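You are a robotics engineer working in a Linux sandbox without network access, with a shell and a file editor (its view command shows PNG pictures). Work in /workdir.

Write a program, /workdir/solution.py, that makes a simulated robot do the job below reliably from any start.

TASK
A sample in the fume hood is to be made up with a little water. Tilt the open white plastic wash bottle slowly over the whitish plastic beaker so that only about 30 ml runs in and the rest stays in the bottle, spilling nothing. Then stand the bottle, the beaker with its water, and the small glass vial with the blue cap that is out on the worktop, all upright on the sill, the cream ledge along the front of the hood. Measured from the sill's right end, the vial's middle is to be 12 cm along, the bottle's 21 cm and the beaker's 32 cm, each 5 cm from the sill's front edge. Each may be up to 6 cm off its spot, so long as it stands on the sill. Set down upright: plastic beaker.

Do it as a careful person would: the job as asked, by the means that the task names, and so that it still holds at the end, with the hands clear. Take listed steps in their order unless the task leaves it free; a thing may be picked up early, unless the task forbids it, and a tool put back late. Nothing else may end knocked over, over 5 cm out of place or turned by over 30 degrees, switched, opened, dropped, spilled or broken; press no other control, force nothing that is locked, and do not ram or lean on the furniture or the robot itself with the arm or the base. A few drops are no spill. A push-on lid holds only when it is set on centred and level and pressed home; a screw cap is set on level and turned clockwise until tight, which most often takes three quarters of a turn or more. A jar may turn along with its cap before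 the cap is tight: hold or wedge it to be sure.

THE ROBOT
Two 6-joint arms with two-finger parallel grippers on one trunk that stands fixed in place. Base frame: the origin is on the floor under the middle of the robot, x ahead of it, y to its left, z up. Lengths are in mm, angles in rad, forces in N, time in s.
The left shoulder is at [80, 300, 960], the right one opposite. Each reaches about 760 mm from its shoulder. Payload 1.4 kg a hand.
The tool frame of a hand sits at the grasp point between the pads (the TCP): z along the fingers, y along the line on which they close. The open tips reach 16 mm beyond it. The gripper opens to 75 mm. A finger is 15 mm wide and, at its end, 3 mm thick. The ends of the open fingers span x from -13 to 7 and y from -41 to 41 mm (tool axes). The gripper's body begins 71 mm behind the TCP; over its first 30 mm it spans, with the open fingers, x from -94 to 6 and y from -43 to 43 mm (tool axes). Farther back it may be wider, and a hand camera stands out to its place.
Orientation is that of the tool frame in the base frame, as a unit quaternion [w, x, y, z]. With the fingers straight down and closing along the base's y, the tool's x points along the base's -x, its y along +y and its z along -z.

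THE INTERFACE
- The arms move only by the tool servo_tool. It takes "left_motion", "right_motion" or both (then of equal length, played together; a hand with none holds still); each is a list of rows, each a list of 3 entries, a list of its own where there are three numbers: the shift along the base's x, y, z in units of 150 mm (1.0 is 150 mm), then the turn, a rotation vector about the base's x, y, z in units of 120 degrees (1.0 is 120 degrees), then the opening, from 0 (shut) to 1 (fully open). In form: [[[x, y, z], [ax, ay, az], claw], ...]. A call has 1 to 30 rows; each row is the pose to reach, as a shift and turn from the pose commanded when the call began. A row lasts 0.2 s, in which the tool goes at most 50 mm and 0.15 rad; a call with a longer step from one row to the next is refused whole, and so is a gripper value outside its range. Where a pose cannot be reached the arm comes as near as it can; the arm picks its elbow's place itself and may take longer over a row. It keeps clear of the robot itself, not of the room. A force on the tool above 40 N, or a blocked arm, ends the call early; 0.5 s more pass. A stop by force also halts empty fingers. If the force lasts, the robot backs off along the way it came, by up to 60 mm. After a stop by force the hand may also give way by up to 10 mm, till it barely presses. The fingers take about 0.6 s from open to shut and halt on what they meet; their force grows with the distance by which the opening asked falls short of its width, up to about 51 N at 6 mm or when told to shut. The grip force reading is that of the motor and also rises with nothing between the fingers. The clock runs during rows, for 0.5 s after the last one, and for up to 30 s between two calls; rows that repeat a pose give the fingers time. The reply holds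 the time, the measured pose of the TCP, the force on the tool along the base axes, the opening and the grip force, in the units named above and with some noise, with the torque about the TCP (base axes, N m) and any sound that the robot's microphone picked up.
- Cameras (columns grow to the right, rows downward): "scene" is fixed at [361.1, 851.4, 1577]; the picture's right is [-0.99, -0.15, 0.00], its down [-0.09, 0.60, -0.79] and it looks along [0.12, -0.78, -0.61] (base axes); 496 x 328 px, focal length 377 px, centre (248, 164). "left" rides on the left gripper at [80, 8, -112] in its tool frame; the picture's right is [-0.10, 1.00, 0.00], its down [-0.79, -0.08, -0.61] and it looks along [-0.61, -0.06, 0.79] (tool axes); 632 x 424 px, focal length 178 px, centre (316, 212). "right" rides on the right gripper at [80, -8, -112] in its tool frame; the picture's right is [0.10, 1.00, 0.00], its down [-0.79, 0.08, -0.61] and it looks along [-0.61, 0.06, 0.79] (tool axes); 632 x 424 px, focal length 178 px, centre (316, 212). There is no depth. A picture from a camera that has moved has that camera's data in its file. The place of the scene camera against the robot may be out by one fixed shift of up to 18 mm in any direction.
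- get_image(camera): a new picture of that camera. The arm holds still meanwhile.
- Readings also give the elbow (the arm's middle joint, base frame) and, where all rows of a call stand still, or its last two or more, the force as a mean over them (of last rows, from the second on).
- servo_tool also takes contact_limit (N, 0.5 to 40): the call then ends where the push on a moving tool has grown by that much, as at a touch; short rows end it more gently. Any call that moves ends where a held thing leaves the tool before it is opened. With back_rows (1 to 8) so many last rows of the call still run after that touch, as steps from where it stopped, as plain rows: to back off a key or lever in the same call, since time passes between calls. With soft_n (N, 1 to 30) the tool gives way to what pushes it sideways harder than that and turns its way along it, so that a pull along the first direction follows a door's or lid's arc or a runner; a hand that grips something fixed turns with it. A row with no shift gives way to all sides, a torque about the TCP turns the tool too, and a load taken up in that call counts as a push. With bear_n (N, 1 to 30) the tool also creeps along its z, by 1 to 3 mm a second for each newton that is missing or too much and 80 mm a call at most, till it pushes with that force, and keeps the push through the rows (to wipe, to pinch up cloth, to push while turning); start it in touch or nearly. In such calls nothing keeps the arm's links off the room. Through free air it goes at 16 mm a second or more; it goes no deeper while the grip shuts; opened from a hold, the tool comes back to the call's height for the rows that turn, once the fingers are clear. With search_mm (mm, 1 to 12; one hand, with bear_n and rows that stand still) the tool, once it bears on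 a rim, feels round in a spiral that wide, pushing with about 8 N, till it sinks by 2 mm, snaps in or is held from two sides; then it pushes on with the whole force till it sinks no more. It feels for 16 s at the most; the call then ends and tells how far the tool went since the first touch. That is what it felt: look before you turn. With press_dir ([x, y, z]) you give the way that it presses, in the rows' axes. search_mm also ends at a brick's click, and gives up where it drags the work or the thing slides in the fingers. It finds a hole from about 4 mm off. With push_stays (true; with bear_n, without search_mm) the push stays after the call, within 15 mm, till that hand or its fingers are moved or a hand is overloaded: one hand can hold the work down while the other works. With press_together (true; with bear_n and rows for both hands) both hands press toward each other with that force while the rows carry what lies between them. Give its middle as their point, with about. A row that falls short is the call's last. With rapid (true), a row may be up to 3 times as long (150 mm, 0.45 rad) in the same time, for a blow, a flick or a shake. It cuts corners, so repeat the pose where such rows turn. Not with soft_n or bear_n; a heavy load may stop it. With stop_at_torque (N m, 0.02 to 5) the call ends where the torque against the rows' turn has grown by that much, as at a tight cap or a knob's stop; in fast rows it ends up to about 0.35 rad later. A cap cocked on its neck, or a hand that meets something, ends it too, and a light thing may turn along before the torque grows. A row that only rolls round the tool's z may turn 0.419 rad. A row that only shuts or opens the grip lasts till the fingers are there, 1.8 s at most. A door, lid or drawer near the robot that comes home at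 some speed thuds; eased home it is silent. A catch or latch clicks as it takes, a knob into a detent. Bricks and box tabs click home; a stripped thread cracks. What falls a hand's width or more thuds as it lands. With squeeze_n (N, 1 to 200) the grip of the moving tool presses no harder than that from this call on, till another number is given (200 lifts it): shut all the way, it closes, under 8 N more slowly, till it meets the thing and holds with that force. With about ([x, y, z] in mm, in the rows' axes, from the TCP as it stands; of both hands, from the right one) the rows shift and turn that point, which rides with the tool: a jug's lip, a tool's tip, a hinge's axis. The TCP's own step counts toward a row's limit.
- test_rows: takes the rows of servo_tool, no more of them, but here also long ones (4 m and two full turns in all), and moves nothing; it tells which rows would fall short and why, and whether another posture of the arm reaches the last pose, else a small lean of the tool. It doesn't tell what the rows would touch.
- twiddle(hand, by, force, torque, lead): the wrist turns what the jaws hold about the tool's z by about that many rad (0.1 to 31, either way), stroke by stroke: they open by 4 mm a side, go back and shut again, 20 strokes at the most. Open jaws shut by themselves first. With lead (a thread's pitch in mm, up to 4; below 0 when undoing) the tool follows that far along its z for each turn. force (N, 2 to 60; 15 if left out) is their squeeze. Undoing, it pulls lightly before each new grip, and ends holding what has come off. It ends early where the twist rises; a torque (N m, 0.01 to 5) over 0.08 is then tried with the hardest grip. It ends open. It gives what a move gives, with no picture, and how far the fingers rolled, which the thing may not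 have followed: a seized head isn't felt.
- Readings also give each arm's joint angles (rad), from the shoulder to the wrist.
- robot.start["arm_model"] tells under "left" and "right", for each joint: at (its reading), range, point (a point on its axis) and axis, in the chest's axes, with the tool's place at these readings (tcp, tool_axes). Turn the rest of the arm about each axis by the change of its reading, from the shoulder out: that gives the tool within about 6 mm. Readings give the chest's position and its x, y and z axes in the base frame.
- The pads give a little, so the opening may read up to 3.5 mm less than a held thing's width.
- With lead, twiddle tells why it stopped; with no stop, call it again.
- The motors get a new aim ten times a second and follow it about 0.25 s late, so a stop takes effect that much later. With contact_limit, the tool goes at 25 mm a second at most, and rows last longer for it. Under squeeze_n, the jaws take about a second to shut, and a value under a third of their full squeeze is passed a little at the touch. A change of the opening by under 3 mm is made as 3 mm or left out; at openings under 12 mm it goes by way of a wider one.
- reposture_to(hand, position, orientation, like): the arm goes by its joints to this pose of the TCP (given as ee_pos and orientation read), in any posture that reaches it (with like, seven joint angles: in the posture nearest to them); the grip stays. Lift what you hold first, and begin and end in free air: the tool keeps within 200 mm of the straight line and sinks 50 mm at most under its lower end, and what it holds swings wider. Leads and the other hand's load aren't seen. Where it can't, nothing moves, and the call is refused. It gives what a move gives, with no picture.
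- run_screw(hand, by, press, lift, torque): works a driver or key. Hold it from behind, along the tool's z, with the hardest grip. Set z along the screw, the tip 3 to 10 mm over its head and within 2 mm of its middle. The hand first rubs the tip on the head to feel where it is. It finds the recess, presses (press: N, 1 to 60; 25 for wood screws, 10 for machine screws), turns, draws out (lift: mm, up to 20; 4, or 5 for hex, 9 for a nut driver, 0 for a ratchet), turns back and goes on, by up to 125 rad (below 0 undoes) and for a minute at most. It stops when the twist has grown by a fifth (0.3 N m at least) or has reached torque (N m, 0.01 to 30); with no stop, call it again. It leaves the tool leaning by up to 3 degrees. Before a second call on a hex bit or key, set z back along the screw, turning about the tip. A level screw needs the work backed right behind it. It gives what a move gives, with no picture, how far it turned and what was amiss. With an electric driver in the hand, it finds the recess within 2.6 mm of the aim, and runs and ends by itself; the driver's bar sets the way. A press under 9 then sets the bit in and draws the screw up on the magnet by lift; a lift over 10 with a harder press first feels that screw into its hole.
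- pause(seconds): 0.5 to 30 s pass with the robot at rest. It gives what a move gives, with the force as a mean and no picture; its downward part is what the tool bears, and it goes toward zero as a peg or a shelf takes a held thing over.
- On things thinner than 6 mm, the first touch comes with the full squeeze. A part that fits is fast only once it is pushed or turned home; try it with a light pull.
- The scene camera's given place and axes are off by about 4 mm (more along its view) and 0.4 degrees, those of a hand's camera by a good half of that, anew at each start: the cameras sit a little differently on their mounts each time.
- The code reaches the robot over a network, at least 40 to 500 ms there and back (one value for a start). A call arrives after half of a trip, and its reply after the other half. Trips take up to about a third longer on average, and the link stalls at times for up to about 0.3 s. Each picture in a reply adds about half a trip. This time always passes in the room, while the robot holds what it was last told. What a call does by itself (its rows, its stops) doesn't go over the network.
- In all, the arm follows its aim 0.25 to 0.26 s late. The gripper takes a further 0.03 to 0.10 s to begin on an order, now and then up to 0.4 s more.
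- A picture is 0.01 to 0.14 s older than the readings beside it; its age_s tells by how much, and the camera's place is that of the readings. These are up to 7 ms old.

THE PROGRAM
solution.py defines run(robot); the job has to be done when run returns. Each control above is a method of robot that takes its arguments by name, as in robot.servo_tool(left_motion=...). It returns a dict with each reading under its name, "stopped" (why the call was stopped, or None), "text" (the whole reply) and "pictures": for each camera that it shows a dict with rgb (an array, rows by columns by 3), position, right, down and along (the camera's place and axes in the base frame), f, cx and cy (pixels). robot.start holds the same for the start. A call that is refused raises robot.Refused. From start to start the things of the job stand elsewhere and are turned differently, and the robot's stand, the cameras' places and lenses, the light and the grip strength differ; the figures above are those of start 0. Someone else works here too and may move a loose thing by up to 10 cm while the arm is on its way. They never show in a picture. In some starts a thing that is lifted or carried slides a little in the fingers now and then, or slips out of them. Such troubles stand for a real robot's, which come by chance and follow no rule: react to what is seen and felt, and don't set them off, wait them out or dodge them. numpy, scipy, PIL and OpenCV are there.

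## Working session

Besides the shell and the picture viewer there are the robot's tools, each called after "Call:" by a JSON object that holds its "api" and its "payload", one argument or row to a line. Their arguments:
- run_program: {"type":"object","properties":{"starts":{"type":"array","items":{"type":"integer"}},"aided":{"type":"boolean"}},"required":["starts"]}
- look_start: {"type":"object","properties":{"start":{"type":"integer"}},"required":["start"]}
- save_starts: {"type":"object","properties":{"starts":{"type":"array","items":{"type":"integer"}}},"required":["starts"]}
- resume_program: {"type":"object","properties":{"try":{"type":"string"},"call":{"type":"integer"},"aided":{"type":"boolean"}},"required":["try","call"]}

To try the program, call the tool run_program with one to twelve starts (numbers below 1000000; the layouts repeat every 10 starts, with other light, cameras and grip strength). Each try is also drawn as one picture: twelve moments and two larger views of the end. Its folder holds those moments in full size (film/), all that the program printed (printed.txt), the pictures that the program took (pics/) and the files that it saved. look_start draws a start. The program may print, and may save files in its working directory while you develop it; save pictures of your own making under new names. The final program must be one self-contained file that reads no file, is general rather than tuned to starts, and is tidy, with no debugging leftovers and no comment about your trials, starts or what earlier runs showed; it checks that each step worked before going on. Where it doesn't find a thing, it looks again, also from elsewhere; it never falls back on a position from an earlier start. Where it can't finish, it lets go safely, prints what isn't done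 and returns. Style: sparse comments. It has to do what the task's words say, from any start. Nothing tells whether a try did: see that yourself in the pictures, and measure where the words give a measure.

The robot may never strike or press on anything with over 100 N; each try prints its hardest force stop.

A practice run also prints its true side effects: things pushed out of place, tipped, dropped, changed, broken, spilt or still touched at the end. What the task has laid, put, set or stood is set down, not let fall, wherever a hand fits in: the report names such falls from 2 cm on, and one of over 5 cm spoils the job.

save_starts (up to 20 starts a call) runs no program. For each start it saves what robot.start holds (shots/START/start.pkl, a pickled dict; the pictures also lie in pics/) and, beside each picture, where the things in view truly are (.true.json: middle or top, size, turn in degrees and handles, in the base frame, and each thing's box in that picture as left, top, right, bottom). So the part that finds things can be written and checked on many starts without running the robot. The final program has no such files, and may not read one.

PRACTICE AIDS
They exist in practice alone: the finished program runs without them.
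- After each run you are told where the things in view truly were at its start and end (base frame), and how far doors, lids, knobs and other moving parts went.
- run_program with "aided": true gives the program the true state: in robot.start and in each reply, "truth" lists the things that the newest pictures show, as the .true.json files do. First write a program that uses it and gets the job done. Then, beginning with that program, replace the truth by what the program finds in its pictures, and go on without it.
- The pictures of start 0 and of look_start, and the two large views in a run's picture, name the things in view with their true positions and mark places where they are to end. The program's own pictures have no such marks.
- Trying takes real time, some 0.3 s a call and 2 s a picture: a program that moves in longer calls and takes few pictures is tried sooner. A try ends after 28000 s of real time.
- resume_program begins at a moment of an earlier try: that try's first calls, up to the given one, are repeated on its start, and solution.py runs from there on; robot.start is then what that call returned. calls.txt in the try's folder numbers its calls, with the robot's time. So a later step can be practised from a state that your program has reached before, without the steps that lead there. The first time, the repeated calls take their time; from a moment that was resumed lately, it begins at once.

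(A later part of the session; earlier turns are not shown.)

```bash
cd /workdir; cat src/a_base.py src/b_view.py
```

```text
"""Pours 30 ml from the wash bottle into the beaker, then stands both and the vial on the sill.

Places are in the hood frame, in mm: its origin is the right end of the sill's front edge,
x points into the hood, y along the sill to the left, z up.
"""
import cv2
import numpy as np
from scipy.ndimage import gaussian_filter
from scipy.optimize import least_squares
from scipy.spatial.transform import Rotation

UP = np.array([0.0, 0.0, 1.0])
SILL_EDGES = np.array([[91.2, 0.0], [9.2, 0.0], [-8.1, -34.8], [-8.4, -61.4]])
SILL_BACK = SILL_EDGES[0, 0]
WORKTOP, CLUTTER = -22.0, 88.0
BORE, NECK, HEAD, BOTTOM = 35.5, 12.0, 2.7, 3.1
DOSE = 30.0
HIDDEN, FINGER, FREE = 0, 1, 2


class Failed(Exception):
    pass


class Blocked(Failed):
    pass


def unit(v):
    return v / np.maximum(np.linalg.norm(v, axis=-1, keepdims=True), 1e-9)


def rot(vector):
    return Rotation.from_rotvec(vector).as_matrix()


def rotvec(matrix):
    return Rotation.from_matrix(matrix).as_rotvec()


def angle(a, b):
    return np.degrees(np.arccos(np.clip(a @ b, -1, 1)))


def ease(t):
    t = np.clip(t, 0, 1)
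    return t * t * (3 - 2 * t)


def swing(a, b):
    """The shortest rotation that takes direction a to direction b."""
    return rot(unit(np.cross(a, b)) * np.radians(angle(a, b)))


def heading(yaw, pitch):
    """Tool axes with the fingers pitched down from level and the camera under the hand."""
    turn = Rotation.from_euler("ZY", [yaw, pitch], degrees=True).as_matrix()
    return turn @ np.array([[0.0, 0, 1], [0, 1, 0], [-1, 0, 0]])


def grid(*axes):
    return np.stack(np.meshgrid(*axes, indexing="ij"), -1).reshape(-1, len(axes))


def gripper_parts(width):
    """Corners of the fingers, the gripper's body and the wrist, in tool axes."""
    finger = np.vstack([grid([-8, 6], [0, 3], [16]), grid([-90, 6], [0, 24], [-62, -71])])
    finger = finger + [0, width / 2, 0]
    body = grid([-94, 6], [-43, 43], [-71, -101])
    return [finger, finger * [1, -1, 1], body, grid([-76, -12], [-32, 32], [-101, -190])]


def sample(image, uv):
    flat = uv.reshape(-1, 2).astype(np.float32)
    count = len(flat)
    flat = np.vstack([flat, np.zeros((1024 - count % 1024, 2), np.float32)])
    found = cv2.remap(image, flat.reshape(-1, 1024, 2), None, cv2.INTER_LINEAR)
    return found.reshape((-1,) + image.shape[2:])[:count].reshape(uv.shape[:-1] + image.shape[2:])


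class View:
    """A hand camera's picture, with the gripper masked out."""

    def __init__(self, picture, tcp, tool, width):
        self.rgb = np.ascontiguousarray(picture["rgb"], np.uint8)
        self.focal, self.width = picture["f"], width
        self.centre = np.array([picture["cx"], picture["cy"]]) - 0.5
        self.mount = (picture["position"] - tcp) @ tool
        self.mount_axes = np.array([picture[k] for k in ("right", "down", "along")]) @ tool
        self.set_tool(tcp, tool)
        self.smooth = cv2.GaussianBlur(self.rgb.astype(np.float32), (0, 0), 0.7)
        gx, gy = (cv2.Scharr(self.smooth, -1, i, 1 - i) / 32 for i in (1, 0))
        xx, yy, xy = (gx * gx).mean(2), (gy * gy).mean(2), (gx * gy).mean(2)
        self.tensor = np.dstack([xx, yy, xy])
        self.edge = np.dstack([xx - yy, 2 * xy]) / (xx + yy + 6)[..., None]
        self.mask = np.pad(np.full(np.subtract(xx.shape, 6), FREE, np.uint8), 3)
        for part, kind in zip(gripper_parts(width), (FINGER, FINGER, HIDDEN, HIDDEN)):
            self.mask = self.covered(tcp + part @ tool.T, kind)

    def set_tool(self, tcp, tool):
        self.tcp, self.tool = tcp, tool
        self.eye, self.axes = tcp + tool @ self.mount, self.mount_axes @ tool.T

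    def covered(self, points, kind=HIDDEN):
        """The mask with the hull of these points covered."""
        if not len(points):
            return self.mask
        hull = cv2.convexHull(self.pixels(points).round().astype(np.int32))
        return cv2.polylines(cv2.fillConvexPoly(self.mask.copy(), hull, kind), [hull], True, kind, 3)

    def pixels(self, points):
        local = (points - self.eye) @ self.axes.T
        return self.centre + self.focal * local[..., :2] / np.maximum(local[..., 2:], 1)

    def rays(self, uv):
        flat = (uv - self.centre) / self.focal
        return unit(np.concatenate([flat, np.ones_like(flat[..., :1])], -1) @ self.axes)

    def sees(self, points):
        ray = points - self.eye
        over_sill = self.eye[2] + ray[..., 2] * (SILL_BACK - self.eye[0]) / np.maximum(ray[..., 0], 1)
        clear = (points[..., 0] < SILL_BACK) | (over_sill > 1) | (points[..., 2] > 0)
        between = np.abs((points - self.tcp) @ self.tool[:, 1]) < self.width / 2 + 1
        return clear & (sample(self.mask, self.pixels(points)) >= np.where(between, FINGER, FREE))

    def agreement(self, uv, normal, edge=None):
        """Near 1 where the picture has an edge with that normal, below 0 where one crosses it."""
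        found = sample(self.edge if edge is None else edge, uv)
        nx, ny = normal[..., 0], normal[..., 1]
        return found[..., 0] * (nx * nx - ny * ny) + found[..., 1] * 2 * nx * ny

    def nearest_edges(self, uv, normal, reach, rising):
        """The strongest edges near these pixels; where rising is set, only those that go from dark to light."""
        steps = np.arange(-reach, reach + 0.01, 0.25)
        lines = uv[:, None] + steps[:, None] * normal[:, None]
        xx, yy, xy = sample(self.tensor, lines).transpose(2, 0, 1)
        nx, ny = normal[:, :1], normal[:, 1:]
        across = xx * nx * nx + yy * ny * ny + 2 * xy * nx * ny
        strength = np.sqrt(np.maximum(5 * across - 4 * (xx + yy), 0))
        slope = np.gradient(sample(self.smooth, lines).min(2), 0.25, axis=1)
        strength[rising] = np.maximum(slope[rising], 0)
        peak = np.zeros_like(strength)
        peak[:, 1:-1] = (strength[:, 1:-1] >= strength[:, :-2]) & (strength[:, 1:-1] > strength[:, 2:])
        weight = 2 * peak * strength / (strength + 25)
        best = (weight * np.exp(-(steps / reach / 2) ** 2)).argmax(1)[:, None]
        top = np.take_along_axis(strength, best, 1)
        mass = (np.abs(steps - steps[best]) <= 1) * (np.maximum(strength - 0.6 * top, 0) + 1e-9)
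        offset = (mass * steps).sum(1) / mass.sum(1)
        return uv + offset[:, None] * normal, np.take_along_axis(weight, best, 1)[:, 0]

    def segments(self, cargo):
        """The end rays and pixel lengths of the straight edges that are not the hand's or its cargo's."""
        found = cv2.createLineSegmentDetector().detect(cv2.cvtColor(self.rgb, cv2.COLOR_RGB2GRAY))[0]
        ends = np.zeros((0, 2, 2)) if found is None else found.reshape(-1, 2, 2)
        length = np.linalg.norm(ends[:, 0] - ends[:, 1], axis=1)
        keep = (length > 18) & (sample(self.covered(self.tcp + cargo @ self.tool.T), ends.mean(1)) == FREE)
        return self.rays(ends[keep]), length[keep]


def room_axes(rays, length, guess, doubt):
    """The rotation near guess that puts the straight edges along its axes, and their length along each."""
    normal, middle = unit(np.cross(rays[:, 0], rays[:, 1])), unit(rays.sum(1))
    axes, rows = guess, np.arange(len(length))
    for spread in np.repeat(np.geomspace(doubt, 0.004, 5), 4):
        lever = np.sqrt(1.02 - (middle @ axes) ** 2)
        errors = normal @ axes / lever
        which = np.abs(errors).argmin(1)
        error, variance = errors[rows, which], spread ** 2 + (0.25 / length) ** 2
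        fit = 1 / (1 + error ** 2 / variance)
        weight = length / 60 / variance * fit ** 2
        slope = np.cross(axes.T[which], normal) / lever[rows, which, None]
        stiffness = slope.T @ (weight[:, None] * slope) + np.eye(3) * 4 / doubt ** 2
        pull = slope.T @ (weight * error) + rotvec(axes @ guess.T) * 4 / doubt ** 2
        axes = rot(-np.linalg.solve(stiffness, pull)) @ axes
    return axes, np.bincount(which, length * fit, 3)


def eye_over_sill(rays, length, guess, doubt):
    """The camera's x and z at which the edges along y fall on the sill's, and the dips of those that do."""
    normal, middle = unit(np.cross(rays[:, 0], rays[:, 1])), unit(rays.sum(1))
    along = np.abs(normal[:, 1]) < 0.005 + 0.5 / length
    dip, length = np.arctan2(-middle[along, 2], middle[along, 0]), length[along]
    dips = np.arange(0, 2.8, 0.0005)
    eye = guess
    for reach, count, spread in ((2.5 * doubt, 201, 0.005), (doubt / 10 + 1, 41, 0.003)):
        votes = np.sqrt(np.minimum(np.exp(-0.5 * ((dips[:, None] - dip) / spread) ** 2) @ length, 300))
        eyes = eye + grid(*[np.linspace(-reach, reach, count)] * 2)
        seen = np.arctan2(eyes[:, 1:] - SILL_EDGES[:, 1], SILL_EDGES[:, 0] - eyes[:, :1])
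        support = np.interp(seen, dips, votes)
        best = (support.sum(1) - 1.5 * (((eyes - guess) / doubt) ** 2).sum(1)).argmax()
        eye = eyes[best]
    return eye, seen[best, support[best] > 4]


def sill_end(view):
    """The y at which the sill's cream front face gives way to the dark panel, or None."""
    y = view.eye[1] + np.arange(-350, 450, 2.0)
    face, under = (np.c_[x + 0 * y, y, z + 0 * y] for x, z in ((-4, -27), (-8, -48)))
    seen = view.sees(face) & view.sees(under)
    light, dark = (sample(view.smooth, view.pixels(p[seen])).mean(1) + 8 for p in (face, under))
    contrast = np.log(light / dark)
    if len(contrast) < 100:
        return None
    on_sill = np.clip(contrast / np.percentile(contrast, 75), 0, 1) - 0.5
    end = np.cumsum(on_sill).argmin()
    if end < 10 or on_sill[end:].sum() < 20:
        return None
    return y[seen][end] + 1
```

```bash
cd /workdir; cat src/c_things.py src/d_arm.py
```

```text
class Vessel:
    """A round thing. Its outline is made of sides (radius, height, radius, height, count) and
    rings (radius, height, half the arc that faces the camera, count)."""

    def __init__(self, name, sides, rings, sure, spot, hold, pitch, opening, squeeze, weight, lean=1.0):
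        self.name, self.sure, self.spot, self.lean = name, sure, np.array([50.0, spot, 0]), lean
        self.hold, self.pitch, self.opening, self.squeeze, self.weight = hold, pitch, opening, squeeze, weight
        rows = []
        for r1, z1, r2, z2, count in sides:
            for t, side in grid((np.arange(count) + 0.5) / count, [1, -1]):
                rows.append((r1 + (r2 - r1) * t, z1 + (z2 - z1) * t, (r2 - r1) / (z2 - z1), side, 0))
        for r, z, arc, count in rings:
            rows += [(r, z, 0, 0, np.radians(arc) * ((2 * i + 1) / count - 1)) for i in range(count)]
        self.r, self.z, self.slope, self.side, self.around = np.array(rows).T
        self.radius, self.height = self.r.max(), self.z.max()
        self.steps = np.array([(r, self.z[self.r >= r].max()) for r in np.unique(self.r)])

    def hull(self, foot, axis):
        across = unit(np.cross(axis, [0.3, 1, 0.2]))
        ring = self.radius * rot(np.linspace(0, 2 * np.pi, 16)[:, None] * axis) @ across
        return np.vstack([foot + ring + z * axis for z in np.linspace(0, self.height, 4)])

    def distance(self, points, foot, axis):
        height = (points - foot) @ axis
        radial = np.linalg.norm(points - foot - height[:, None] * axis, axis=1)
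        return np.linalg.norm(np.maximum(np.c_[radial, height][:, None] - self.steps, 0), axis=2).min()

    def outline(self, view, foot, axis):
        """Points of the outline, their pixels and the outline's normals there."""
        foot = foot[..., None, :]
        height = (view.eye - foot) @ axis
        front = view.eye - foot - height[..., None] * axis
        cosine = (self.r - self.slope * (self.z - height)) / np.linalg.norm(front, axis=-1)
        around = np.where(self.side == 0, self.around, self.side * np.arccos(np.clip(cosine, -0.95, 0.95)))
        front = unit(front)
        out = np.cos(around)[..., None] * front + np.sin(around)[..., None] * np.cross(axis, front)
        points = foot + self.z[:, None] * axis + self.r[:, None] * out
        tangent = np.where(self.side[:, None] == 0, np.cross(axis, out), axis + self.slope[:, None] * out)
        uv = view.pixels(points)
        return points, uv, unit(view.pixels(points + 0.2 * tangent) - uv)[..., ::-1] * [1, -1]

    def score(self, view, foot, axis, edge=None):
        points, uv, normal = self.outline(view, foot, axis)
        seen = view.sees(points)
        total = (view.agreement(uv, normal, edge) * seen).sum(-1)
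        return total / np.maximum(seen.sum(-1), 0.65 * len(self.r))

    def fit(self, view, foot, axis, doubt, lean, reaches=(4, 3, 2)):
        """Foot, axis and score of the best outline near a guess; doubt is in mm, lean in degrees."""
        across = unit(np.cross(axis, view.eye - foot))
        tilts = np.radians([across, np.cross(axis, across)])

        def pose(x):
            leaning = unit(axis + x[3:] @ tilts)
            return foot + x[:3] + 60 * (axis - leaning), leaning

        x = np.zeros(5)
        for reach in reaches:
            points, uv, normal = self.outline(view, *pose(x))
            found, weight = view.nearest_edges(uv, normal, reach, (self.z < 3) & (self is BOTTLE))
            weight = weight * view.sees(points) * 3 / reach

            def errors(x):
                miss = ((self.outline(view, *pose(x))[1] - found) * normal).sum(1) * weight
                return np.r_[np.sign(miss) * np.sqrt(np.log1p(miss ** 2)), x[:3] / doubt, x[3:] / lean]

            x = least_squares(errors, x, max_nfev=12).x
        return (*pose(x), self.score(view, *pose(x)))

    def search(self, view, feet, axes, doubt, lean, tries=5):
        """The best fit that starts from any of these feet and axes."""
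        edge = cv2.GaussianBlur(view.edge, (0, 0), 1.3)
        starts = [(part + 60 * (axes[0] - axis), axis) for axis in axes
                  for part in np.array_split(feet, len(feet) // 2000 + 1)]
        scores = np.concatenate([self.score(view, part, axis, edge) for part, axis in starts])
        feet = np.vstack([part for part, _ in starts])
        axes = np.vstack([np.tile(axis, (len(part), 1)) for part, axis in starts])
        fits = []
        for _ in range(tries):
            best = scores.argmax()
            fits.append(self.fit(view, feet[best], axes[best], doubt, lean))
            scores[np.linalg.norm(feet + 60 * axes - feet[best] - 60 * axes[best], axis=1) < 6] = -1
        return max(fits, key=lambda fit: fit[2])

    def search_near(self, view, foot, axis, span=12, lean=2):
        ray = unit(foot + 60 * axis - view.eye)
        across = unit(np.cross(ray, axis))
        steps = np.linspace(-span, span, 15)
        shifts = grid(steps, steps, [-span / 2, 0, span / 2]) @ [across, np.cross(ray, across), ray]
        return self.search(view, foot + shifts, [axis], span / 2, lean, tries=3)

    def search_everywhere(self, view):
        feet = np.vstack([grid(np.arange(SILL_BACK + self.radius - 8, 340, 4), np.arange(20, 440, 3), [WORKTOP]),
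                          grid(np.arange(12, SILL_BACK, 4), np.arange(20, 440, 3), [0])])
        feet = feet[view.sees(feet + 0.85 * self.height * UP)]
        if self is VIAL:
            red, green, blue = sample(view.smooth, view.pixels(feet + 74 * UP)).T
            feet = feet[(blue - red > 0.25 * (blue + red) + 5) & (green - red > 0.35 * (blue - red))]
        if not len(feet):
            return self.spot, UP, 0.0
        axes = [UP]
        if self.lean > 3:
            axes += [unit(UP + 0.1 * np.array(way)) for way in ((1, 0, 0), (-1, 0, 0), (0, 1, 0), (0, -1, 0))]
        return self.search(view, feet, axes, np.array([6, 6, 3]), self.lean, tries=8)


BOTTLE = Vessel("wash bottle",
                [(37, 8, 37, 87, 22), (36.3, 93, 31, 97.3, 2), (31, 97.3, 15.5, 108, 4), (13.2, 113, 13.2, 125, 5)],
                [(13.2, 127, 180, 18), (33, 2.8, 45, 10)],
                sure=0.54, spot=210, hold=74, pitch=24, opening=75, squeeze=30, weight=1.1)
BEAKER = Vessel("beaker", [(29.3, 10, 30.8, 86, 14)], [(34, 92, 180, 40), (29.3, 4, 70, 10)],
                sure=0.66, spot=320, hold=58, pitch=34, opening=75, squeeze=15, weight=0.5, lean=6.0)
VIAL = Vessel("vial", [(13.5, 4, 13.5, 48, 8), (12.5, 64, 12.5, 81, 5)],
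              [(12.5, 82.7, 75, 7), (12.5, 62.7, 75, 7), (13.5, 47.7, 55, 4), (13.5, 18.5, 55, 4), (12, 0.3, 60, 4)],
              sure=0.4, spot=120, hold=66, pitch=28, opening=48, squeeze=20, weight=0.25)
VESSELS = BOTTLE, BEAKER, VIAL


class Arm:
    """One arm. Each look refines its joints' zero errors and the hood's place against it."""

    JOINTS = [0, 1, 3, 4, 5, 6]
    FRICTION = np.array([3.5, 9, 9.5, 8, 5.5, 5]) / 1e3
    GIVE = np.array([15, 15, 15, 95, 95, 95]) / 1e6
    DRIFT = np.diag(np.square([0.0005, 0.0012, 0.0012, 0.003, 0.002, 0.002, 0.3, 0.3, 0.3]))
    UNKNOWN = np.diag(np.square([0.2, 0.015, 0.02, 0.035, 0.035, 0.035, 300, 300, 300]))

    def __init__(self, robot, hand):
        self.robot, self.hand = robot, hand
        model, chest = robot.start["arm_model"][hand], np.array(robot.start["chest position"])
        self.axes = unit(np.array(model["axis"])[self.JOINTS])
        self.points = np.array(model["point"])[self.JOINTS] + chest
        self.zero = np.array(model["at"])[self.JOINTS]
        self.low, self.high = np.array(model["range"])[self.JOINTS].T
        self.low[2] = 0.26
        self.zero_tcp = np.array(model["tcp"]) + chest
        self.zero_tool = Rotation.from_matrix(np.array(model["tool_axes"]).T).as_matrix()
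        self.errors, self.origin, self.doubt = np.zeros(6), np.zeros(3), self.UNKNOWN
        self.bias, self.load, self.claw, self.girth = np.zeros(6), 0.0, 1.0, 42.0
        self.read(robot.start)
        self.aim, self.looked = self.reading, self.q
        self.vessel = self.grasp = None

    def cargo(self):
        """Points round the held vessel, in tool axes."""
        return self.vessel.hull(*self.grasp) if self.vessel else np.zeros((0, 3))

    def holds(self):
        return self.vessel is not None and self.width > 2 * self.vessel.radius - 14

    def chain(self, q):
        tool, shift, axes, points = np.eye(3), np.zeros(3), [], []
        for turn, axis, point in zip(rot(self.axes * (q - self.zero)[:, None]), self.axes, self.points):
            axes.append(tool @ axis)
            points.append(tool @ point + shift)
            shift, tool = shift + tool @ (point - turn @ point), tool @ turn
        return tool @ self.zero_tcp + shift, tool @ self.zero_tool, np.array(axes), np.array(points)

    def solve(self, tcp, tool, q, errors=0.0):
        for _ in range(30):
            at, facing, axes, points = self.chain(q + errors)
            gap = np.r_[tcp - at, 200 * rotvec(tool @ facing.T)]
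            miss = np.linalg.norm(gap)
            if miss < 0.02:
                break
            slope = np.hstack([np.cross(axes, at - points), 200 * axes])
            step = np.linalg.solve(slope @ slope.T + (1 + miss) * np.eye(6), slope @ gap)
            q = np.clip(q + step / max(1, 2 * np.abs(step).max()), self.low, self.high)
        return q, miss

    def joints_for(self, tcp, tool, q):
        return self.solve(tcp + self.origin, tool, q, self.errors)

    def pose(self, q=None):
        tcp, tool = self.chain((self.q if q is None else q) + self.errors)[:2]
        return tcp - self.origin, tool

    def read(self, reply):
        w, x, y, z = reply[self.hand + "_orientation"]
        self.reading = np.array(reply[self.hand + "_ee_pos"]), Rotation.from_quat([x, y, z, w]).as_matrix()
        self.q = self.solve(*self.reading, np.array(reply[self.hand + "_joint angles"])[self.JOINTS])[0]
        self.width, self.news = reply[self.hand + "_width"], reply["text"]

    def picture(self):
        view = View(self.robot.get_image(camera=self.hand)["pictures"][self.hand], *self.reading, self.width)
        view.set_tool(*self.pose())
        return view

    def correct(self, view, turns, shifts, gaps, spreads):
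        """Kalman step: the camera has to turn about turns, and shift along shifts, by gaps."""
        axes, points = self.chain(self.q + self.errors)[2:]
        slope = np.hstack([np.array(turns) @ axes.T + shifts @ np.cross(axes, view.eye + self.origin - points).T,
                           -np.array(shifts)])
        gain = self.doubt @ slope.T @ np.linalg.inv(slope @ self.doubt @ slope.T + np.diag(np.square(spreads)))
        change = gain @ gaps
        self.errors, self.origin = self.errors + change[:6], self.origin + change[6:]
        self.doubt = self.doubt - gain @ slope @ self.doubt
        view.set_tool(*self.pose())

    def align(self, view, turn_doubt=0.03, shift_doubt=8):
        """Square the view with the room and set it against the sill; gives the number of sill edges seen."""
        self.doubt = self.doubt + self.DRIFT * np.clip(np.linalg.norm(self.q - self.looked), 0.03, 1)
        self.looked = self.q
        rays, length = view.segments(self.cargo())
        if len(length) < 10:
            return 0
        axes, support = room_axes(rays, length, np.eye(3), turn_doubt)
        spreads = 0.002 + 1.5 / (support.sum() - support + 1)
        self.correct(view, np.eye(3), np.zeros((3, 3)), -rotvec(axes), spreads)
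        eye, dips = eye_over_sill(rays @ axes, length, view.eye[[0, 2]], shift_doubt)
        if len(dips):
            across = np.c_[np.sin(dips), 0 * dips, np.cos(dips)]
            self.correct(view, 0 * across, across, across[:, [0, 2]] @ (eye - view.eye[[0, 2]]), [1.0] * len(dips))
        return len(dips)

    def look(self):
        view = self.picture()
        self.align(view)
        return view

    def sag(self, q, load):
        tcp, _, axes, points = self.chain(q)
        return load * self.GIVE * np.cross(axes, tcp - points)[:, 2]

    def send(self, aims, **options):
        leaning = "leant on" in self.news
        for first in range(0, len(aims), 30):
            tcp, tool = self.aim
            part = aims[first:first + 30]
            rows = [[((p - tcp) / 150).tolist(), (rotvec(r @ tool.T) / np.radians(120)).tolist(), self.claw]
                    for p, r in part]
            try:
                reply = self.robot.servo_tool(**{self.hand + "_motion": rows}, **options)
            except self.robot.Refused as refusal:
                raise Failed(f"a move was refused: {refusal}") from refusal
            self.read(reply)
            self.aim = self.reading if reply["stopped"] else part[-1]
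            if reply["stopped"]:
                raise Failed(f"the {self.hand} arm {reply['stopped']}")
            if "leant on" in reply["text"] and not leaning:
                self.girth += 6
                raise Failed(f"the {self.hand} arm touched something")

    def follow(self, poses, load=None, learn=True):
        """Go through the poses, one a row, aiming off for the joints' friction and for the load."""
        loads = np.linspace(self.load, self.load if load is None else load, len(poses) + 1)
        q = mark = self.q
        lead = self.solve(*self.aim, q)[0] - q - self.sag(q, self.load)
        way, aims = np.zeros(6), []
        for (tcp, tool), load in zip(poses + poses[-1:] * 2, np.r_[loads[1:], loads[-1], loads[-1]]):
            q, miss = self.joints_for(tcp, tool, q)
            if miss > 12:
                raise Failed(f"a pose is out of the {self.hand} arm's reach")
            moved = np.abs(q - mark) > 0.002
            way, mark = np.where(moved, np.sign(q - mark), way), np.where(moved, q, mark)
            lead = lead + np.abs(way) * np.clip(self.bias + way * self.FRICTION - lead, -0.01, 0.01)
            aims.append(self.chain(np.clip(q + lead + self.sag(q, load), self.low - 0.05, self.high))[:2])
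        self.load = loads[-1]
        self.send(aims)
        if learn:
            self.bias = np.clip(self.bias + np.abs(way) * np.clip(0.6 * (q - self.q), -0.008, 0.008), -0.02, 0.02)

    def move(self, tcp, tool, speed=25, turn=0.08, **options):
        """A smooth straight move; speed is in mm a row, turn in rad a row."""
        at, facing = self.pose()
        shift, twist = tcp - at, rotvec(tool @ facing.T)
        count = int(np.ceil(1.4 * max(1.5, np.linalg.norm(shift) / speed, np.linalg.norm(twist) / turn)))
        self.follow([(at + k * shift, rot(k * twist) @ facing) for k in ease(np.arange(1, count + 1) / count)],
                    **options)

    def grip(self, opening, **options):
        self.claw = opening / 75
        self.send([self.aim] * 3, **options)

    def wait(self, seconds):
        self.read(self.robot.pause(seconds=seconds))
```

```bash
cd /workdir; cat src/e_plan.py
```

```text
def clearance(arm, tcp, tool, width, others, cargo=np.zeros((0, 3))):
    """How near the hand, its cargo and the forearm come to the hood and to other vessels."""
    points = [cargo, grid([70, 90], [-10, 10], [-122, -102]) + [0, -8 if arm.hand == "right" else 8, 0]]
    for part in gripper_parts(width):
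        i, j = np.triu_indices(len(part))
        points += [part[i] + t * (part[j] - part[i]) for t in (0.0, 0.25, 0.5, 0.75)]
    points = tcp + np.vstack(points) @ tool.T
    forearm = np.linspace(arm.points[0] - arm.origin, tcp + tool @ [-53, 0, -167], 40)

    def from_wall(points):
        return np.hypot(np.maximum(-10 - points[:, 0], 0), np.maximum(points[:, 1] - 8, 0)).min()

    x, _, z = points.T
    from_sill = np.hypot(np.maximum(np.abs(x - 41) - 50, 0), np.maximum(z, 0)).min()
    return min(from_sill, z.min() - WORKTOP, from_wall(points), from_wall(forearm) - arm.girth,
               *(vessel.distance(points, *place) for vessel, place in others.items()))


def reachable(arm, poses, spare=6):
    q = arm.q
    for tcp, tool in poses:
        tcp = tcp + spare * unit(tcp + arm.origin - arm.points[1])
        q, miss = arm.joints_for(tcp, tool, arm.joints_for(tcp, tool, q)[0])
        if miss > 0.5 or np.min([q - arm.low, arm.high - q]) < 0.03:
            return False
    return True


def best_pose(arm, options, width, others):
    """Of (cost, tcp, tool) options, the reachable pose whose way in and out is clearest for its cost."""
    rated = []
    for cost, tcp, tool in options:
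        gap = min(clearance(arm, tcp - back * tool[:, 2], tool, width, others) for back in (0, 30, 60, 100))
        if gap > 3:
            rated.append((cost - min(gap, 15), tcp, tool))
    for _, tcp, tool in sorted(rated, key=lambda option: option[0]):
        if reachable(arm, [(tcp - 100 * tool[:, 2], tool), (tcp, tool), (tcp + 50 * UP, tool)]):
            return tcp, tool
    raise Blocked(f"the {arm.hand} hand has no clear way in")


def retained(tilt):
    """The ml that stay in the bottle at this tilt in degrees, as the flow over the lip dies down."""
    z = np.arange(BOTTOM + 0.25, BOTTLE.height, 0.5)
    radius = np.interp(z, [91, 96, 109], [BORE, 32.7, NECK])
    line = np.clip((NECK - HEAD - (BOTTLE.height - z) / np.tan(np.radians(tilt))) / radius, -1, 1)
    return 0.5 * np.sum(radius ** 2 * (np.arccos(line) - line * np.sqrt(1 - line ** 2))) / 1e3


def tilt_for(volume):
    tilts = np.arange(125.0, 30, -0.5)
    return np.interp(volume, [retained(tilt) for tilt in tilts], tilts)


def water_level(sights, highest):
    """The water's height in the bottle from several (view, foot, axis), and how clearly it beats any other.

    With the wall unrolled, the water line is the one edge that runs level on both the near and the far side.
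    """
    levels, score = np.arange(BOTTOM + 1, highest + 8, 0.1), 0
    for view, foot, axis in sights:
        front = unit(np.cross(np.cross(axis, view.eye - foot), axis))
        near = BORE * rot(np.radians(np.arange(-56, 57, 2))[:, None] * axis) @ front
        for out in (near, -near):
            line = foot + out + (levels[:, None] - out[:, 2] / axis[2])[..., None] * axis
            wall = np.log(sample(view.smooth, view.pixels(line)) + 10)
            up, along = (gaussian_filter((gaussian_filter(wall, (2, 3, 0), order) ** 2).mean(2), (6, 1))
                         for order in ((1, 0, 0), (0, 1, 0)))
            score = score + (up / (up + 0.15 * along + 2.5e-5)).mean(1) / len(sights)
    score = (score - gaussian_filter(score, 25)) * (levels > BOTTOM + 5) * (levels < highest)
    apart = np.abs(levels - levels[score.argmax()])
    peak = (apart < 2) * np.maximum(score - 0.6 * score.max(), 1e-9)
    return np.average(levels, weights=peak), score.max() / (score[apart > 2.5].max() + 0.02)


def cords_on_sill(view, standing):
    """The points of the sill's top that a dark cord is seen to cover."""
    for vessel, place in standing.items():
        view.mask = view.covered(vessel.hull(*place))
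    x = np.arange(6, 90, 2.0)
    points = grid(x, np.arange(70, 440, 2.0), [3])
    shade = sample(view.smooth, view.pixels(points)).mean(1).reshape(len(x), -1)
    dark = shade < 0.5 * cv2.morphologyEx(shade, cv2.MORPH_CLOSE, np.ones((1, 21), np.uint8))
    return points[dark.ravel() & view.sees(points) & (unit(view.eye - points)[:, 2] > 0.4)]


def free_spot(vessel, cords, others):
    """The place nearest to the vessel's spot that keeps clear of cords and other vessels."""
    play = max(43 - vessel.radius, 0)
    spots = grid(np.arange(50 - play, 50.1 + play), vessel.spot[1] + np.arange(-46, 47), [0])
    cost = np.linalg.norm((spots - vessel.spot) * [1.5, 1, 1], axis=1)
    cost += 1e3 * (np.linalg.norm(spots - vessel.spot, axis=1) > 46)
    if len(cords):
        gap = np.linalg.norm(spots[:, None, :2] - cords[:, :2], axis=2).min(1) - vessel.r[vessel.z < 15].max()
        cost += 10 * np.maximum(8 - gap, 0)
    for other, (foot, _) in others.items():
        gap = np.linalg.norm((spots - foot)[:, :2], axis=1) - vessel.radius - other.radius
        cost += (foot[0] < SILL_BACK + 10) * (3 * np.maximum(24 - gap, 0) + 10 * np.maximum(12 - gap, 0))
    return spots[cost.argmin()]


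class Pour:
    """Hand poses that tilt the held bottle's lip over a rim, toward a bearing.

    The hand also rises by twist degrees round the bottle, which takes the lower finger
    out of the stream and away from the rim.
    """

    def __init__(self, grasp, rim, bearing, twist, start):
        self.grasp = grasp
        self.way = np.array([np.cos(np.radians(bearing)), np.sin(np.radians(bearing)), 0])
        self.aim, self.twist, self.start = rim - 6 * self.way + 50 * UP, twist, start

    def pose(self, tilt):
        part, (foot, held) = min(tilt / self.start, 1), self.grasp
        t, twist = np.radians([tilt, self.twist * ease(part)])
        side = unit(np.cross(held, np.cross([0, 1, 0], held)))
        under = np.cos(twist) * side + np.sin(twist) * np.cross(side, held)
        axis, down = np.cos(t) * UP + np.sin(t) * self.way, np.cos(t) * self.way - np.sin(t) * UP
        tool = np.array([axis, down, np.cross(axis, down)]).T @ [held, under, np.cross(held, under)]
        lip = self.aim - (1 - part) * np.array([25, 105, 0])
        lip[2] = 6 * np.logaddexp(lip[2] / 6, (CLUTTER + BOTTLE.height * np.cos(t) + BOTTLE.radius * np.sin(t)) / 6)
        return lip - tool @ (foot + BOTTLE.height * held), tool

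    def path(self, first, last, step):
        count = int(np.ceil(1.4 * abs(last - first) / step)) + 1
        return [self.pose(first + k * (last - first)) for k in ease(np.arange(1, count + 1) / count)]


def plan_pour(arm, beaker, start, end):
    rim = beaker[0] + BEAKER.height * beaker[1]
    options = grid([26, 22, 19, 16, 13], np.arange(80, 141, 5))
    for twist, bearing in sorted(options, key=lambda option: 0.2 * abs(option[1] - 115) - option[0]):
        pour = Pour(arm.grasp, rim, bearing, twist, start)
        while min(clearance(arm, *pour.pose(t), arm.width, {BEAKER: beaker}) for t in (start, end)) < 18:
            pour.aim = pour.aim + 3 * UP
            if pour.aim[2] > rim[2] + 90:
                break
        else:
            poses = [pour.pose(t) for t in np.linspace(end + 3, 0, 10)]
            if reachable(arm, poses) and min(clearance(arm, *pose, arm.width, {}) for pose in poses) > 8:
                return pour
    raise Blocked("the beaker stands where the bottle can't be tilted over it")
```

```bash
cd /workdir; cat src/f_job.py
```

```text
class Job:
    LOOKOUTS = {"right": [(-5, 130, 172, 12, 52), (20, 200, 175, 5, 45), (10, 110, 165, 30, 42)],
                "left": [(-60, 490, 150, -32, 50), (-25, 420, 162, -25, 52), (0, 370, 170, -40, 45)]}
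    YAWS = {"right": 14, "left": -28}

    def __init__(self, robot):
        self.arms = self.left, self.right = Arm(robot, "left"), Arm(robot, "right")
        self.standing, self.homes, self.cords = {}, {}, {arm: [] for arm in self.arms}
        self.full, self.most, self.poured, self.lag = None, 240.0, 0.0, 0.0

    def find_hood(self):
        left, right = self.left, self.right
        left.move(np.array([min(left.pose()[0][0], 270), 310, 1030]), heading(-10, 55), speed=30)
        right.move(np.array([min(right.pose()[0][0], 250), right.pose()[0][1], 1030]), heading(0, 50), speed=30)
        for y, yaw in ((-200, 15), (-300, 5), (-90, 0)):
            right.errors, right.origin, right.doubt = np.zeros(6), np.zeros(3), Arm.UNKNOWN
            right.move(np.array([260, y, 1070]), heading(yaw, 50), speed=30)
            right.origin = np.array([470.0, y, 900])
            view = right.picture()
            rays, length = view.segments(right.cargo())
            guesses = [room_axes(rays, length, rot(np.radians(turn) * UP), 0.08) for turn in range(-24, 25, 8)]
            right.errors[0] = -rotvec(max(guesses, key=lambda guess: guess[1].sum())[0]) @ right.axes[0]
            view.set_tool(*right.pose())
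            end = sill_end(view) if right.align(view, 0.08, 100) >= 3 else None
            if end is not None:
                right.correct(view, np.zeros((1, 3)), np.array([[0.0, 1, 0]]), [-end], [4])
                break
        else:
            raise Failed("the sill wasn't found")
        turn = rot(right.errors[0] * right.axes[0])
        apart = left.points[0] - right.points[0]
        left.errors[0] = right.errors[0] * (left.axes[0] @ right.axes[0])
        left.origin = right.origin + apart - turn @ apart
        left.doubt = np.diag(np.square([0.025, 0.015, 0.02, 0.035, 0.035, 0.035, 20, 8, 8]))
        left.align(left.picture(), 0.08, 25)

    def travel(self, arm, tcp, tool, speed=20, floor=-50):
        """Go to a pose along the lowest way that is clear."""
        at, facing = arm.pose()
        twist = rotvec(tool @ facing.T)

        def gap(place, part):
            return clearance(arm, place, rot(part * twist) @ facing, arm.width, self.standing, arm.cargo())

        need = min(13, gap(at, 0), gap(tcp, 1)) - 1
        for height in [floor, *np.arange(max(floor, min(at[2], tcp[2])) + 20, 215, 15)]:
            first, last = (np.r_[p[:2], max(p[2], height)] for p in (at, tcp))
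            if all(gap(first + k * (last - first), k) > need for k in np.linspace(0, 1, 15)):
                break
        if first[2] > at[2] + 2:
            arm.move(first, facing, speed)
        if last[2] > tcp[2] + 2:
            arm.move(last, tool, speed)
        arm.move(tcp, tool, speed)

    def park(self, arm, which=0):
        *place, yaw, pitch = self.LOOKOUTS[arm.hand][which]
        arm.claw = 1.0
        if np.linalg.norm(arm.pose()[0] - place) > 8:
            self.travel(arm, np.array(place, float), heading(yaw, pitch), 24)

    def survey(self, arm, which):
        self.park(arm, which)
        view, seen = arm.look(), {}
        carried = self.left.vessel, self.right.vessel
        fits = {vessel: vessel.search_everywhere(view) for vessel in VESSELS if vessel not in carried}
        for vessel, (foot, axis, score) in sorted(fits.items(), key=lambda item: -item[1][2]):
            if score > vessel.sure and all(np.linalg.norm(foot - place) > vessel.radius + other.radius - 18
                                           for other, (place, _) in seen.items()):
                seen[vessel] = foot, axis
        self.standing.update(seen)
        self.cords[arm].append(cords_on_sill(view, self.standing))
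        return seen

    def find(self, arm, vessel):
        for which in range(3):
            if vessel in self.survey(arm, which):
                return self.standing[vessel]
        raise Blocked(f"the {vessel.name} wasn't found")

    def others(self, vessel):
        return {other: place for other, place in self.standing.items() if other is not vessel}

    def spot(self, arm, vessel):
        cords, others = np.vstack(self.cords[arm]), self.others(vessel)
        if vessel is BOTTLE and not self.in_place(BEAKER):
            others[BEAKER] = free_spot(BEAKER, cords, {}), UP
        return free_spot(vessel, cords, others)

    def in_place(self, vessel):
        foot, axis = self.standing.get(vessel, (np.full(3, 1e3), UP))
        return (np.linalg.norm(foot - vessel.spot) < 52 and abs(foot[2]) < 8 and angle(axis, UP) < 4.5
                and abs(foot[0] - 50) < 52 - 0.8 * vessel.radius)

    def in_hand(self, arm, view):
        """Refit the held vessel; gives its foot and axis in the hood frame."""
        vessel, (foot, axis) = arm.vessel, arm.grasp
        guess = view.tcp + view.tool @ foot, view.tool @ axis
        lean, reach = {BOTTLE: (4, 5), BEAKER: (4, 3), VIAL: (1.5, 3)}[vessel]
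        foot, axis, score = vessel.fit(view, *guess, 3, lean, (reach, 3, 2))
        *moved, better = vessel.search_near(view, *guess, 16, 6)
        if better > score + 0.1:
            foot, axis, score = *moved, better
        if score < 0.6 * vessel.sure or not arm.holds():
            raise Failed(f"the {vessel.name} isn't seen in the hand")
        arm.grasp = (foot - view.tcp) @ view.tool, axis @ view.tool
        return foot, axis

    def pick(self, arm, vessel):
        foot, axis = self.find(arm, vessel)
        axis = axis if vessel.lean > 3 else UP
        options = [(0.15 * abs(turn) + 2.5 * abs(tip), foot + vessel.hold * axis,
                    swing(UP, axis) @ heading(self.YAWS[arm.hand] + turn, vessel.pitch + tip))
                   for turn, tip in grid(np.arange(-32, 33, 4), [-6, -3, 0, 3, 7])]
        tcp, tool = best_pose(arm, options, vessel.opening, self.others(vessel))
        upright, leans = swing(axis, UP) @ tool, [axis]
        arm.claw = vessel.opening / 75
        self.travel(arm, tcp - 100 * tool[:, 2], tool)

        def sight():
            view = arm.look()
            foot, axis, score = vessel.search_near(view, *self.standing[vessel], 14, min(vessel.lean, 2))
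            if score < 0.85 * vessel.sure:
                raise Failed(f"the {vessel.name} isn't where it was")
            grip = foot + vessel.hold * axis
            leans.append(axis if vessel.lean > 3 else UP)
            axis = unit(np.median(leans, 0))
            self.standing[vessel] = grip - vessel.hold * axis, axis
            self.cords[arm].append(cords_on_sill(view, self.standing))
            return grip, swing(UP, axis) @ upright, (grip - view.tcp) @ view.tool

        grip, tool, offset = sight()
        for back, speed in ((65, 10), (45, 6), (45, 3), (45, 3), (2, 4)):
            if speed != 3 or abs(offset[1]) > 1.5:
                arm.move(grip - back * tool[:, 2], tool, speed, learn=back > 2)
                grip, tool, offset = sight()
        if np.linalg.norm(offset) > 12:
            raise Failed(f"the hand didn't get to the {vessel.name}")
        arm.grip(0, squeeze_n=vessel.squeeze)
        tcp, tool = arm.pose()
        if abs(arm.width - 2 * vessel.radius + 4) > 9:
            raise Failed(f"the fingers missed the {vessel.name}")
        foot, axis = self.standing.pop(vessel)
        arm.vessel, arm.grasp, self.homes[vessel] = vessel, ((foot - tcp) @ tool, axis @ tool), foot
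        arm.move(tcp + 3 * UP, tool, 1, load=vessel.weight, learn=False)
        arm.move(tcp + (22 - foot[2]) * UP, tool, 8)
        if self.in_hand(arm, arm.look())[0][2] < foot[2] + 8:
            raise Failed(f"the {vessel.name} didn't come up")

    def upright(self, arm, yaw):
        """The tool's axes at which the held vessel is upright."""
        tool = heading(yaw, arm.vessel.pitch)
        return swing(tool @ arm.grasp[1], UP) @ tool

    def volume(self):
        """The ml in the held bottle, read against one background after another till the water line is clear."""
        arm, sights, section = self.right, [], np.pi * BORE ** 2 / 1e3
        for station in (None, (150, 0.02), (163, 0.07), (176, 0.12), (190, 0.05), (170, 0.16), (150, 0.1), (135, 0)):
            if station:
                tool = self.upright(arm, self.YAWS[arm.hand])
                tool = rot(station[1] * tool[:, 1]) @ tool
                places = [np.array([x, station[0], CLUTTER + 4]) - tool @ arm.grasp[0] for x in (110, 95, 80, 65, 50)]
                tcp = next((place for place in places if reachable(arm, [(place, tool)], 12)), places[-1])
                self.travel(arm, tcp, tool, 12, tcp[2] - 10)
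            arm.wait(1.5)
            view = arm.look()
            sights.append((view, *self.in_hand(arm, view)))
            level, margin = water_level(sights, BOTTOM + self.most / section)
            if len(sights) > 3 and margin > 2:
                break
        if margin < 1.2:
            raise Failed("the water in the bottle can't be seen")
        volume = section * (level - BOTTOM)
        self.full = self.full or volume
        self.poured, self.most = self.full - volume, volume + 10
        return volume

    def tip(self, onset, end):
        """Tilt the bottle over the beaker, slowly from onset on, to end and back; gives the tilt reached."""
        arm, start = self.right, onset - 8
        watched = self.find(self.left, BEAKER)
        self.travel(arm, *plan_pour(arm, watched, start, end).pose(0), 12)
        view = arm.look()
        view.mask = view.covered(BOTTLE.hull(*self.in_hand(arm, view)))
        *beaker, score = BEAKER.search_near(view, *watched, 20, 5)
        if score < 0.85 * BEAKER.sure:
            raise Failed("the beaker isn't where it was")
        pour = plan_pour(arm, beaker, start, end)
        # The aim is kept against this view, so that it follows later corrections of the arm's model.
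        seen_from, aim = arm.q, (pour.aim - view.tcp) @ view.tool
        arm.move(*pour.pose(0), 12)
        try:
            for first, last, step in ((0, start, 2.5), (start, onset, 0.7)):
                arm.follow(pour.path(first, last, step))
                foot, axis = self.in_hand(arm, arm.look())
                tcp, tool = arm.pose(seen_from)
                pour.grasp, pour.aim = arm.grasp, tcp + tool @ aim
                if np.linalg.norm(foot + BOTTLE.height * axis - pour.aim) > 22:
                    raise Failed("the bottle's mouth isn't over the beaker")
                arm.move(*pour.pose(last), 2, 0.008)
            foot, _, score = BEAKER.search_near(self.left.look(), *watched, 10, 2)
            if score < 0.75 * BEAKER.sure or np.linalg.norm(foot - watched[0]) > 8:
                raise Failed("the beaker has been moved")
            arm.follow(pour.path(onset, end - 1, 0.3))
            arm.follow(pour.path(end - 1, end, 0.3))
            arm.wait(3)
            return angle(self.in_hand(arm, arm.look())[1], UP)
        finally:
            tilt = angle(arm.pose()[1] @ pour.grasp[1], UP)
            arm.follow(pour.path(tilt, min(tilt, start), 1.2) + pour.path(min(tilt, start), 0, 2.5))

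    def dose(self):
        """Pour in portions: the first stays short and shows how the flow answers to the tilt."""
        arm = self.right
        if not arm.vessel:
            self.pick(arm, BOTTLE)
        volume = self.volume()
        for _ in range(5):
            if self.poured > DOSE - 3:
                return
            foot, axis = arm.grasp
            if -foot @ axis > BOTTLE.hold + 10 or angle(heading(0, BOTTLE.pitch) @ axis, UP) > 9:
                raise Blocked("the bottle has slid in the fingers")
            goal = self.full - (DOSE if self.poured > 5 else DOSE - 1)
            reached = self.tip(tilt_for(volume) - 5 + min(self.lag, 0), tilt_for(goal) + self.lag)
            self.most = min(self.most, retained(reached) + 12)
            before, volume = volume, self.volume()
            lag = reached - tilt_for(volume)
            self.lag = self.lag + 0.6 * (lag - self.lag) if before - volume > 2 else max(self.lag + 0.4, lag)

    def put_down(self, arm, spot):
        vessel, foot = arm.vessel, arm.grasp[0]
        tools = [(0.15 * abs(turn), self.upright(arm, self.YAWS[arm.hand] + turn)) for turn in range(-32, 33, 4)]
        _, tool = best_pose(arm, [(cost, spot - tool @ foot, tool) for cost, tool in tools],
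                            vessel.opening, self.others(vessel))
        self.travel(arm, np.r_[spot[:2], 22] - tool @ foot, tool, 12)
        for height, speed in ((8, 4), (-3, 1.5), (-4, 1.5), (-6, 1.5), (None, 0)):
            above = self.in_hand(arm, arm.look())[0][2] - spot[2]
            if height is None or (height < 0 and above < 2.5):
                break
            foot, axis = arm.grasp
            tool = swing(tool @ axis, UP) @ tool
            arm.move(spot + height * UP - tool @ foot, tool, speed, 0.05, learn=height > 0)
        if above > 8:
            raise Failed(f"the {vessel.name} doesn't come down")
        self.standing[vessel] = spot, UP
        self.release(arm)

    def release(self, arm):
        """Let the weight go, open the fingers and draw them straight back."""
        opening = arm.vessel.opening if arm.holds() else 75
        if arm.load:
            arm.follow([arm.pose()] * 3, load=0, learn=False)
        arm.vessel = None
        arm.grip(75 * arm.claw or opening)
        tcp, tool = arm.pose()
        arm.move(tcp - 40 * tool[:, 2], tool, 4, learn=False)
        arm.move(tcp - 100 * tool[:, 2], tool, 12)

    def stand(self, vessel, arm):
        if not arm.vessel:
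            self.pick(arm, vessel)
        spot = self.spot(arm, vessel)
        self.put_down(arm, spot)
        foot, _, score = vessel.search_near(arm.look(), spot, UP, 14, 1)
        self.standing[vessel] = foot, UP
        if score < vessel.sure or not self.in_place(vessel):
            raise Failed(f"the {vessel.name} isn't seen on its spot")
        self.park(arm)

    def attempt(self, step, *arguments):
        """Run a step. After trouble, draw back the empty hands and give the trouble."""
        try:
            step(*arguments)
            return None
        except Failed as trouble:
            print(f"{step.__name__}: {trouble}")
            for arm in self.arms:
                arm.wait(1)
                if step != self.release and not arm.holds() and (arm.vessel or arm.pose()[0][2] < 100):
                    self.attempt(self.release, arm)
            return trouble

    def put_back(self, arm):
        for _ in range(3):
            if arm.vessel:
                self.attempt(self.put_down, arm, self.homes[arm.vessel])
        if not arm.vessel:
            self.attempt(self.park, arm)

    def bring(self, vessel):
        """Stand a vessel on its spot, with the other hand if the first can't; else put it back."""
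        arms = [arm for arm in self.arms if arm.vessel in (None, vessel)][::1 if vessel is BEAKER else -1]
        for _ in range(5 if arms else 0):
            trouble = self.attempt(self.stand, vessel, arms[0])
            if not trouble:
                return
            if isinstance(trouble, Blocked):
                self.put_back(arms[0])
                arms = arms if arms[0].vessel else arms[::-1]
        for arm in arms:
            self.put_back(arm)

    def review(self):
        """Look at the sill afresh; gives the vessels that aren't seen in their places."""
        missing = list(VESSELS)
        for arm, which in ((self.right, 0), (self.left, 0), (self.right, 1), (self.right, 2)):
            if missing and not arm.vessel:
                try:
                    seen = self.survey(arm, which)
                except Failed:
                    continue
                missing = [vessel for vessel in missing if vessel not in seen or not self.in_place(vessel)]
        return missing

    def do(self):
        """Gives what is left undone."""
        if all(self.attempt(self.find_hood) for _ in range(2)):
            return ["the whole job, as the sill wasn't found"]
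        for _ in range(6):
            trouble = self.attempt(self.dose)
            if not trouble:
                break
            if isinstance(trouble, Blocked):
                self.put_back(self.right)
        missing = VESSELS
        for _ in range(2):
            for vessel in missing:
                self.bring(vessel)
            missing = self.review()
            if not missing:
                break
        for arm in self.arms:
            if not arm.vessel:
                tcp, tool = arm.pose()
                self.attempt(self.travel, arm, np.r_[-70, tcp[1:]], tool)
        undone = [f"the {vessel.name} doesn't stand on its spot" for vessel in missing]
        if abs(self.poured - DOSE) > 6:
            undone.insert(0, f"{self.poured:.0f} ml were poured instead of {DOSE:.0f}")
        return undone


def run(robot):
    job = Job(robot)
    undone = job.do()
    print("Not done: " + "; ".join(undone) if undone else f"Done, with about {job.poured:.0f} ml in the beaker.")
```

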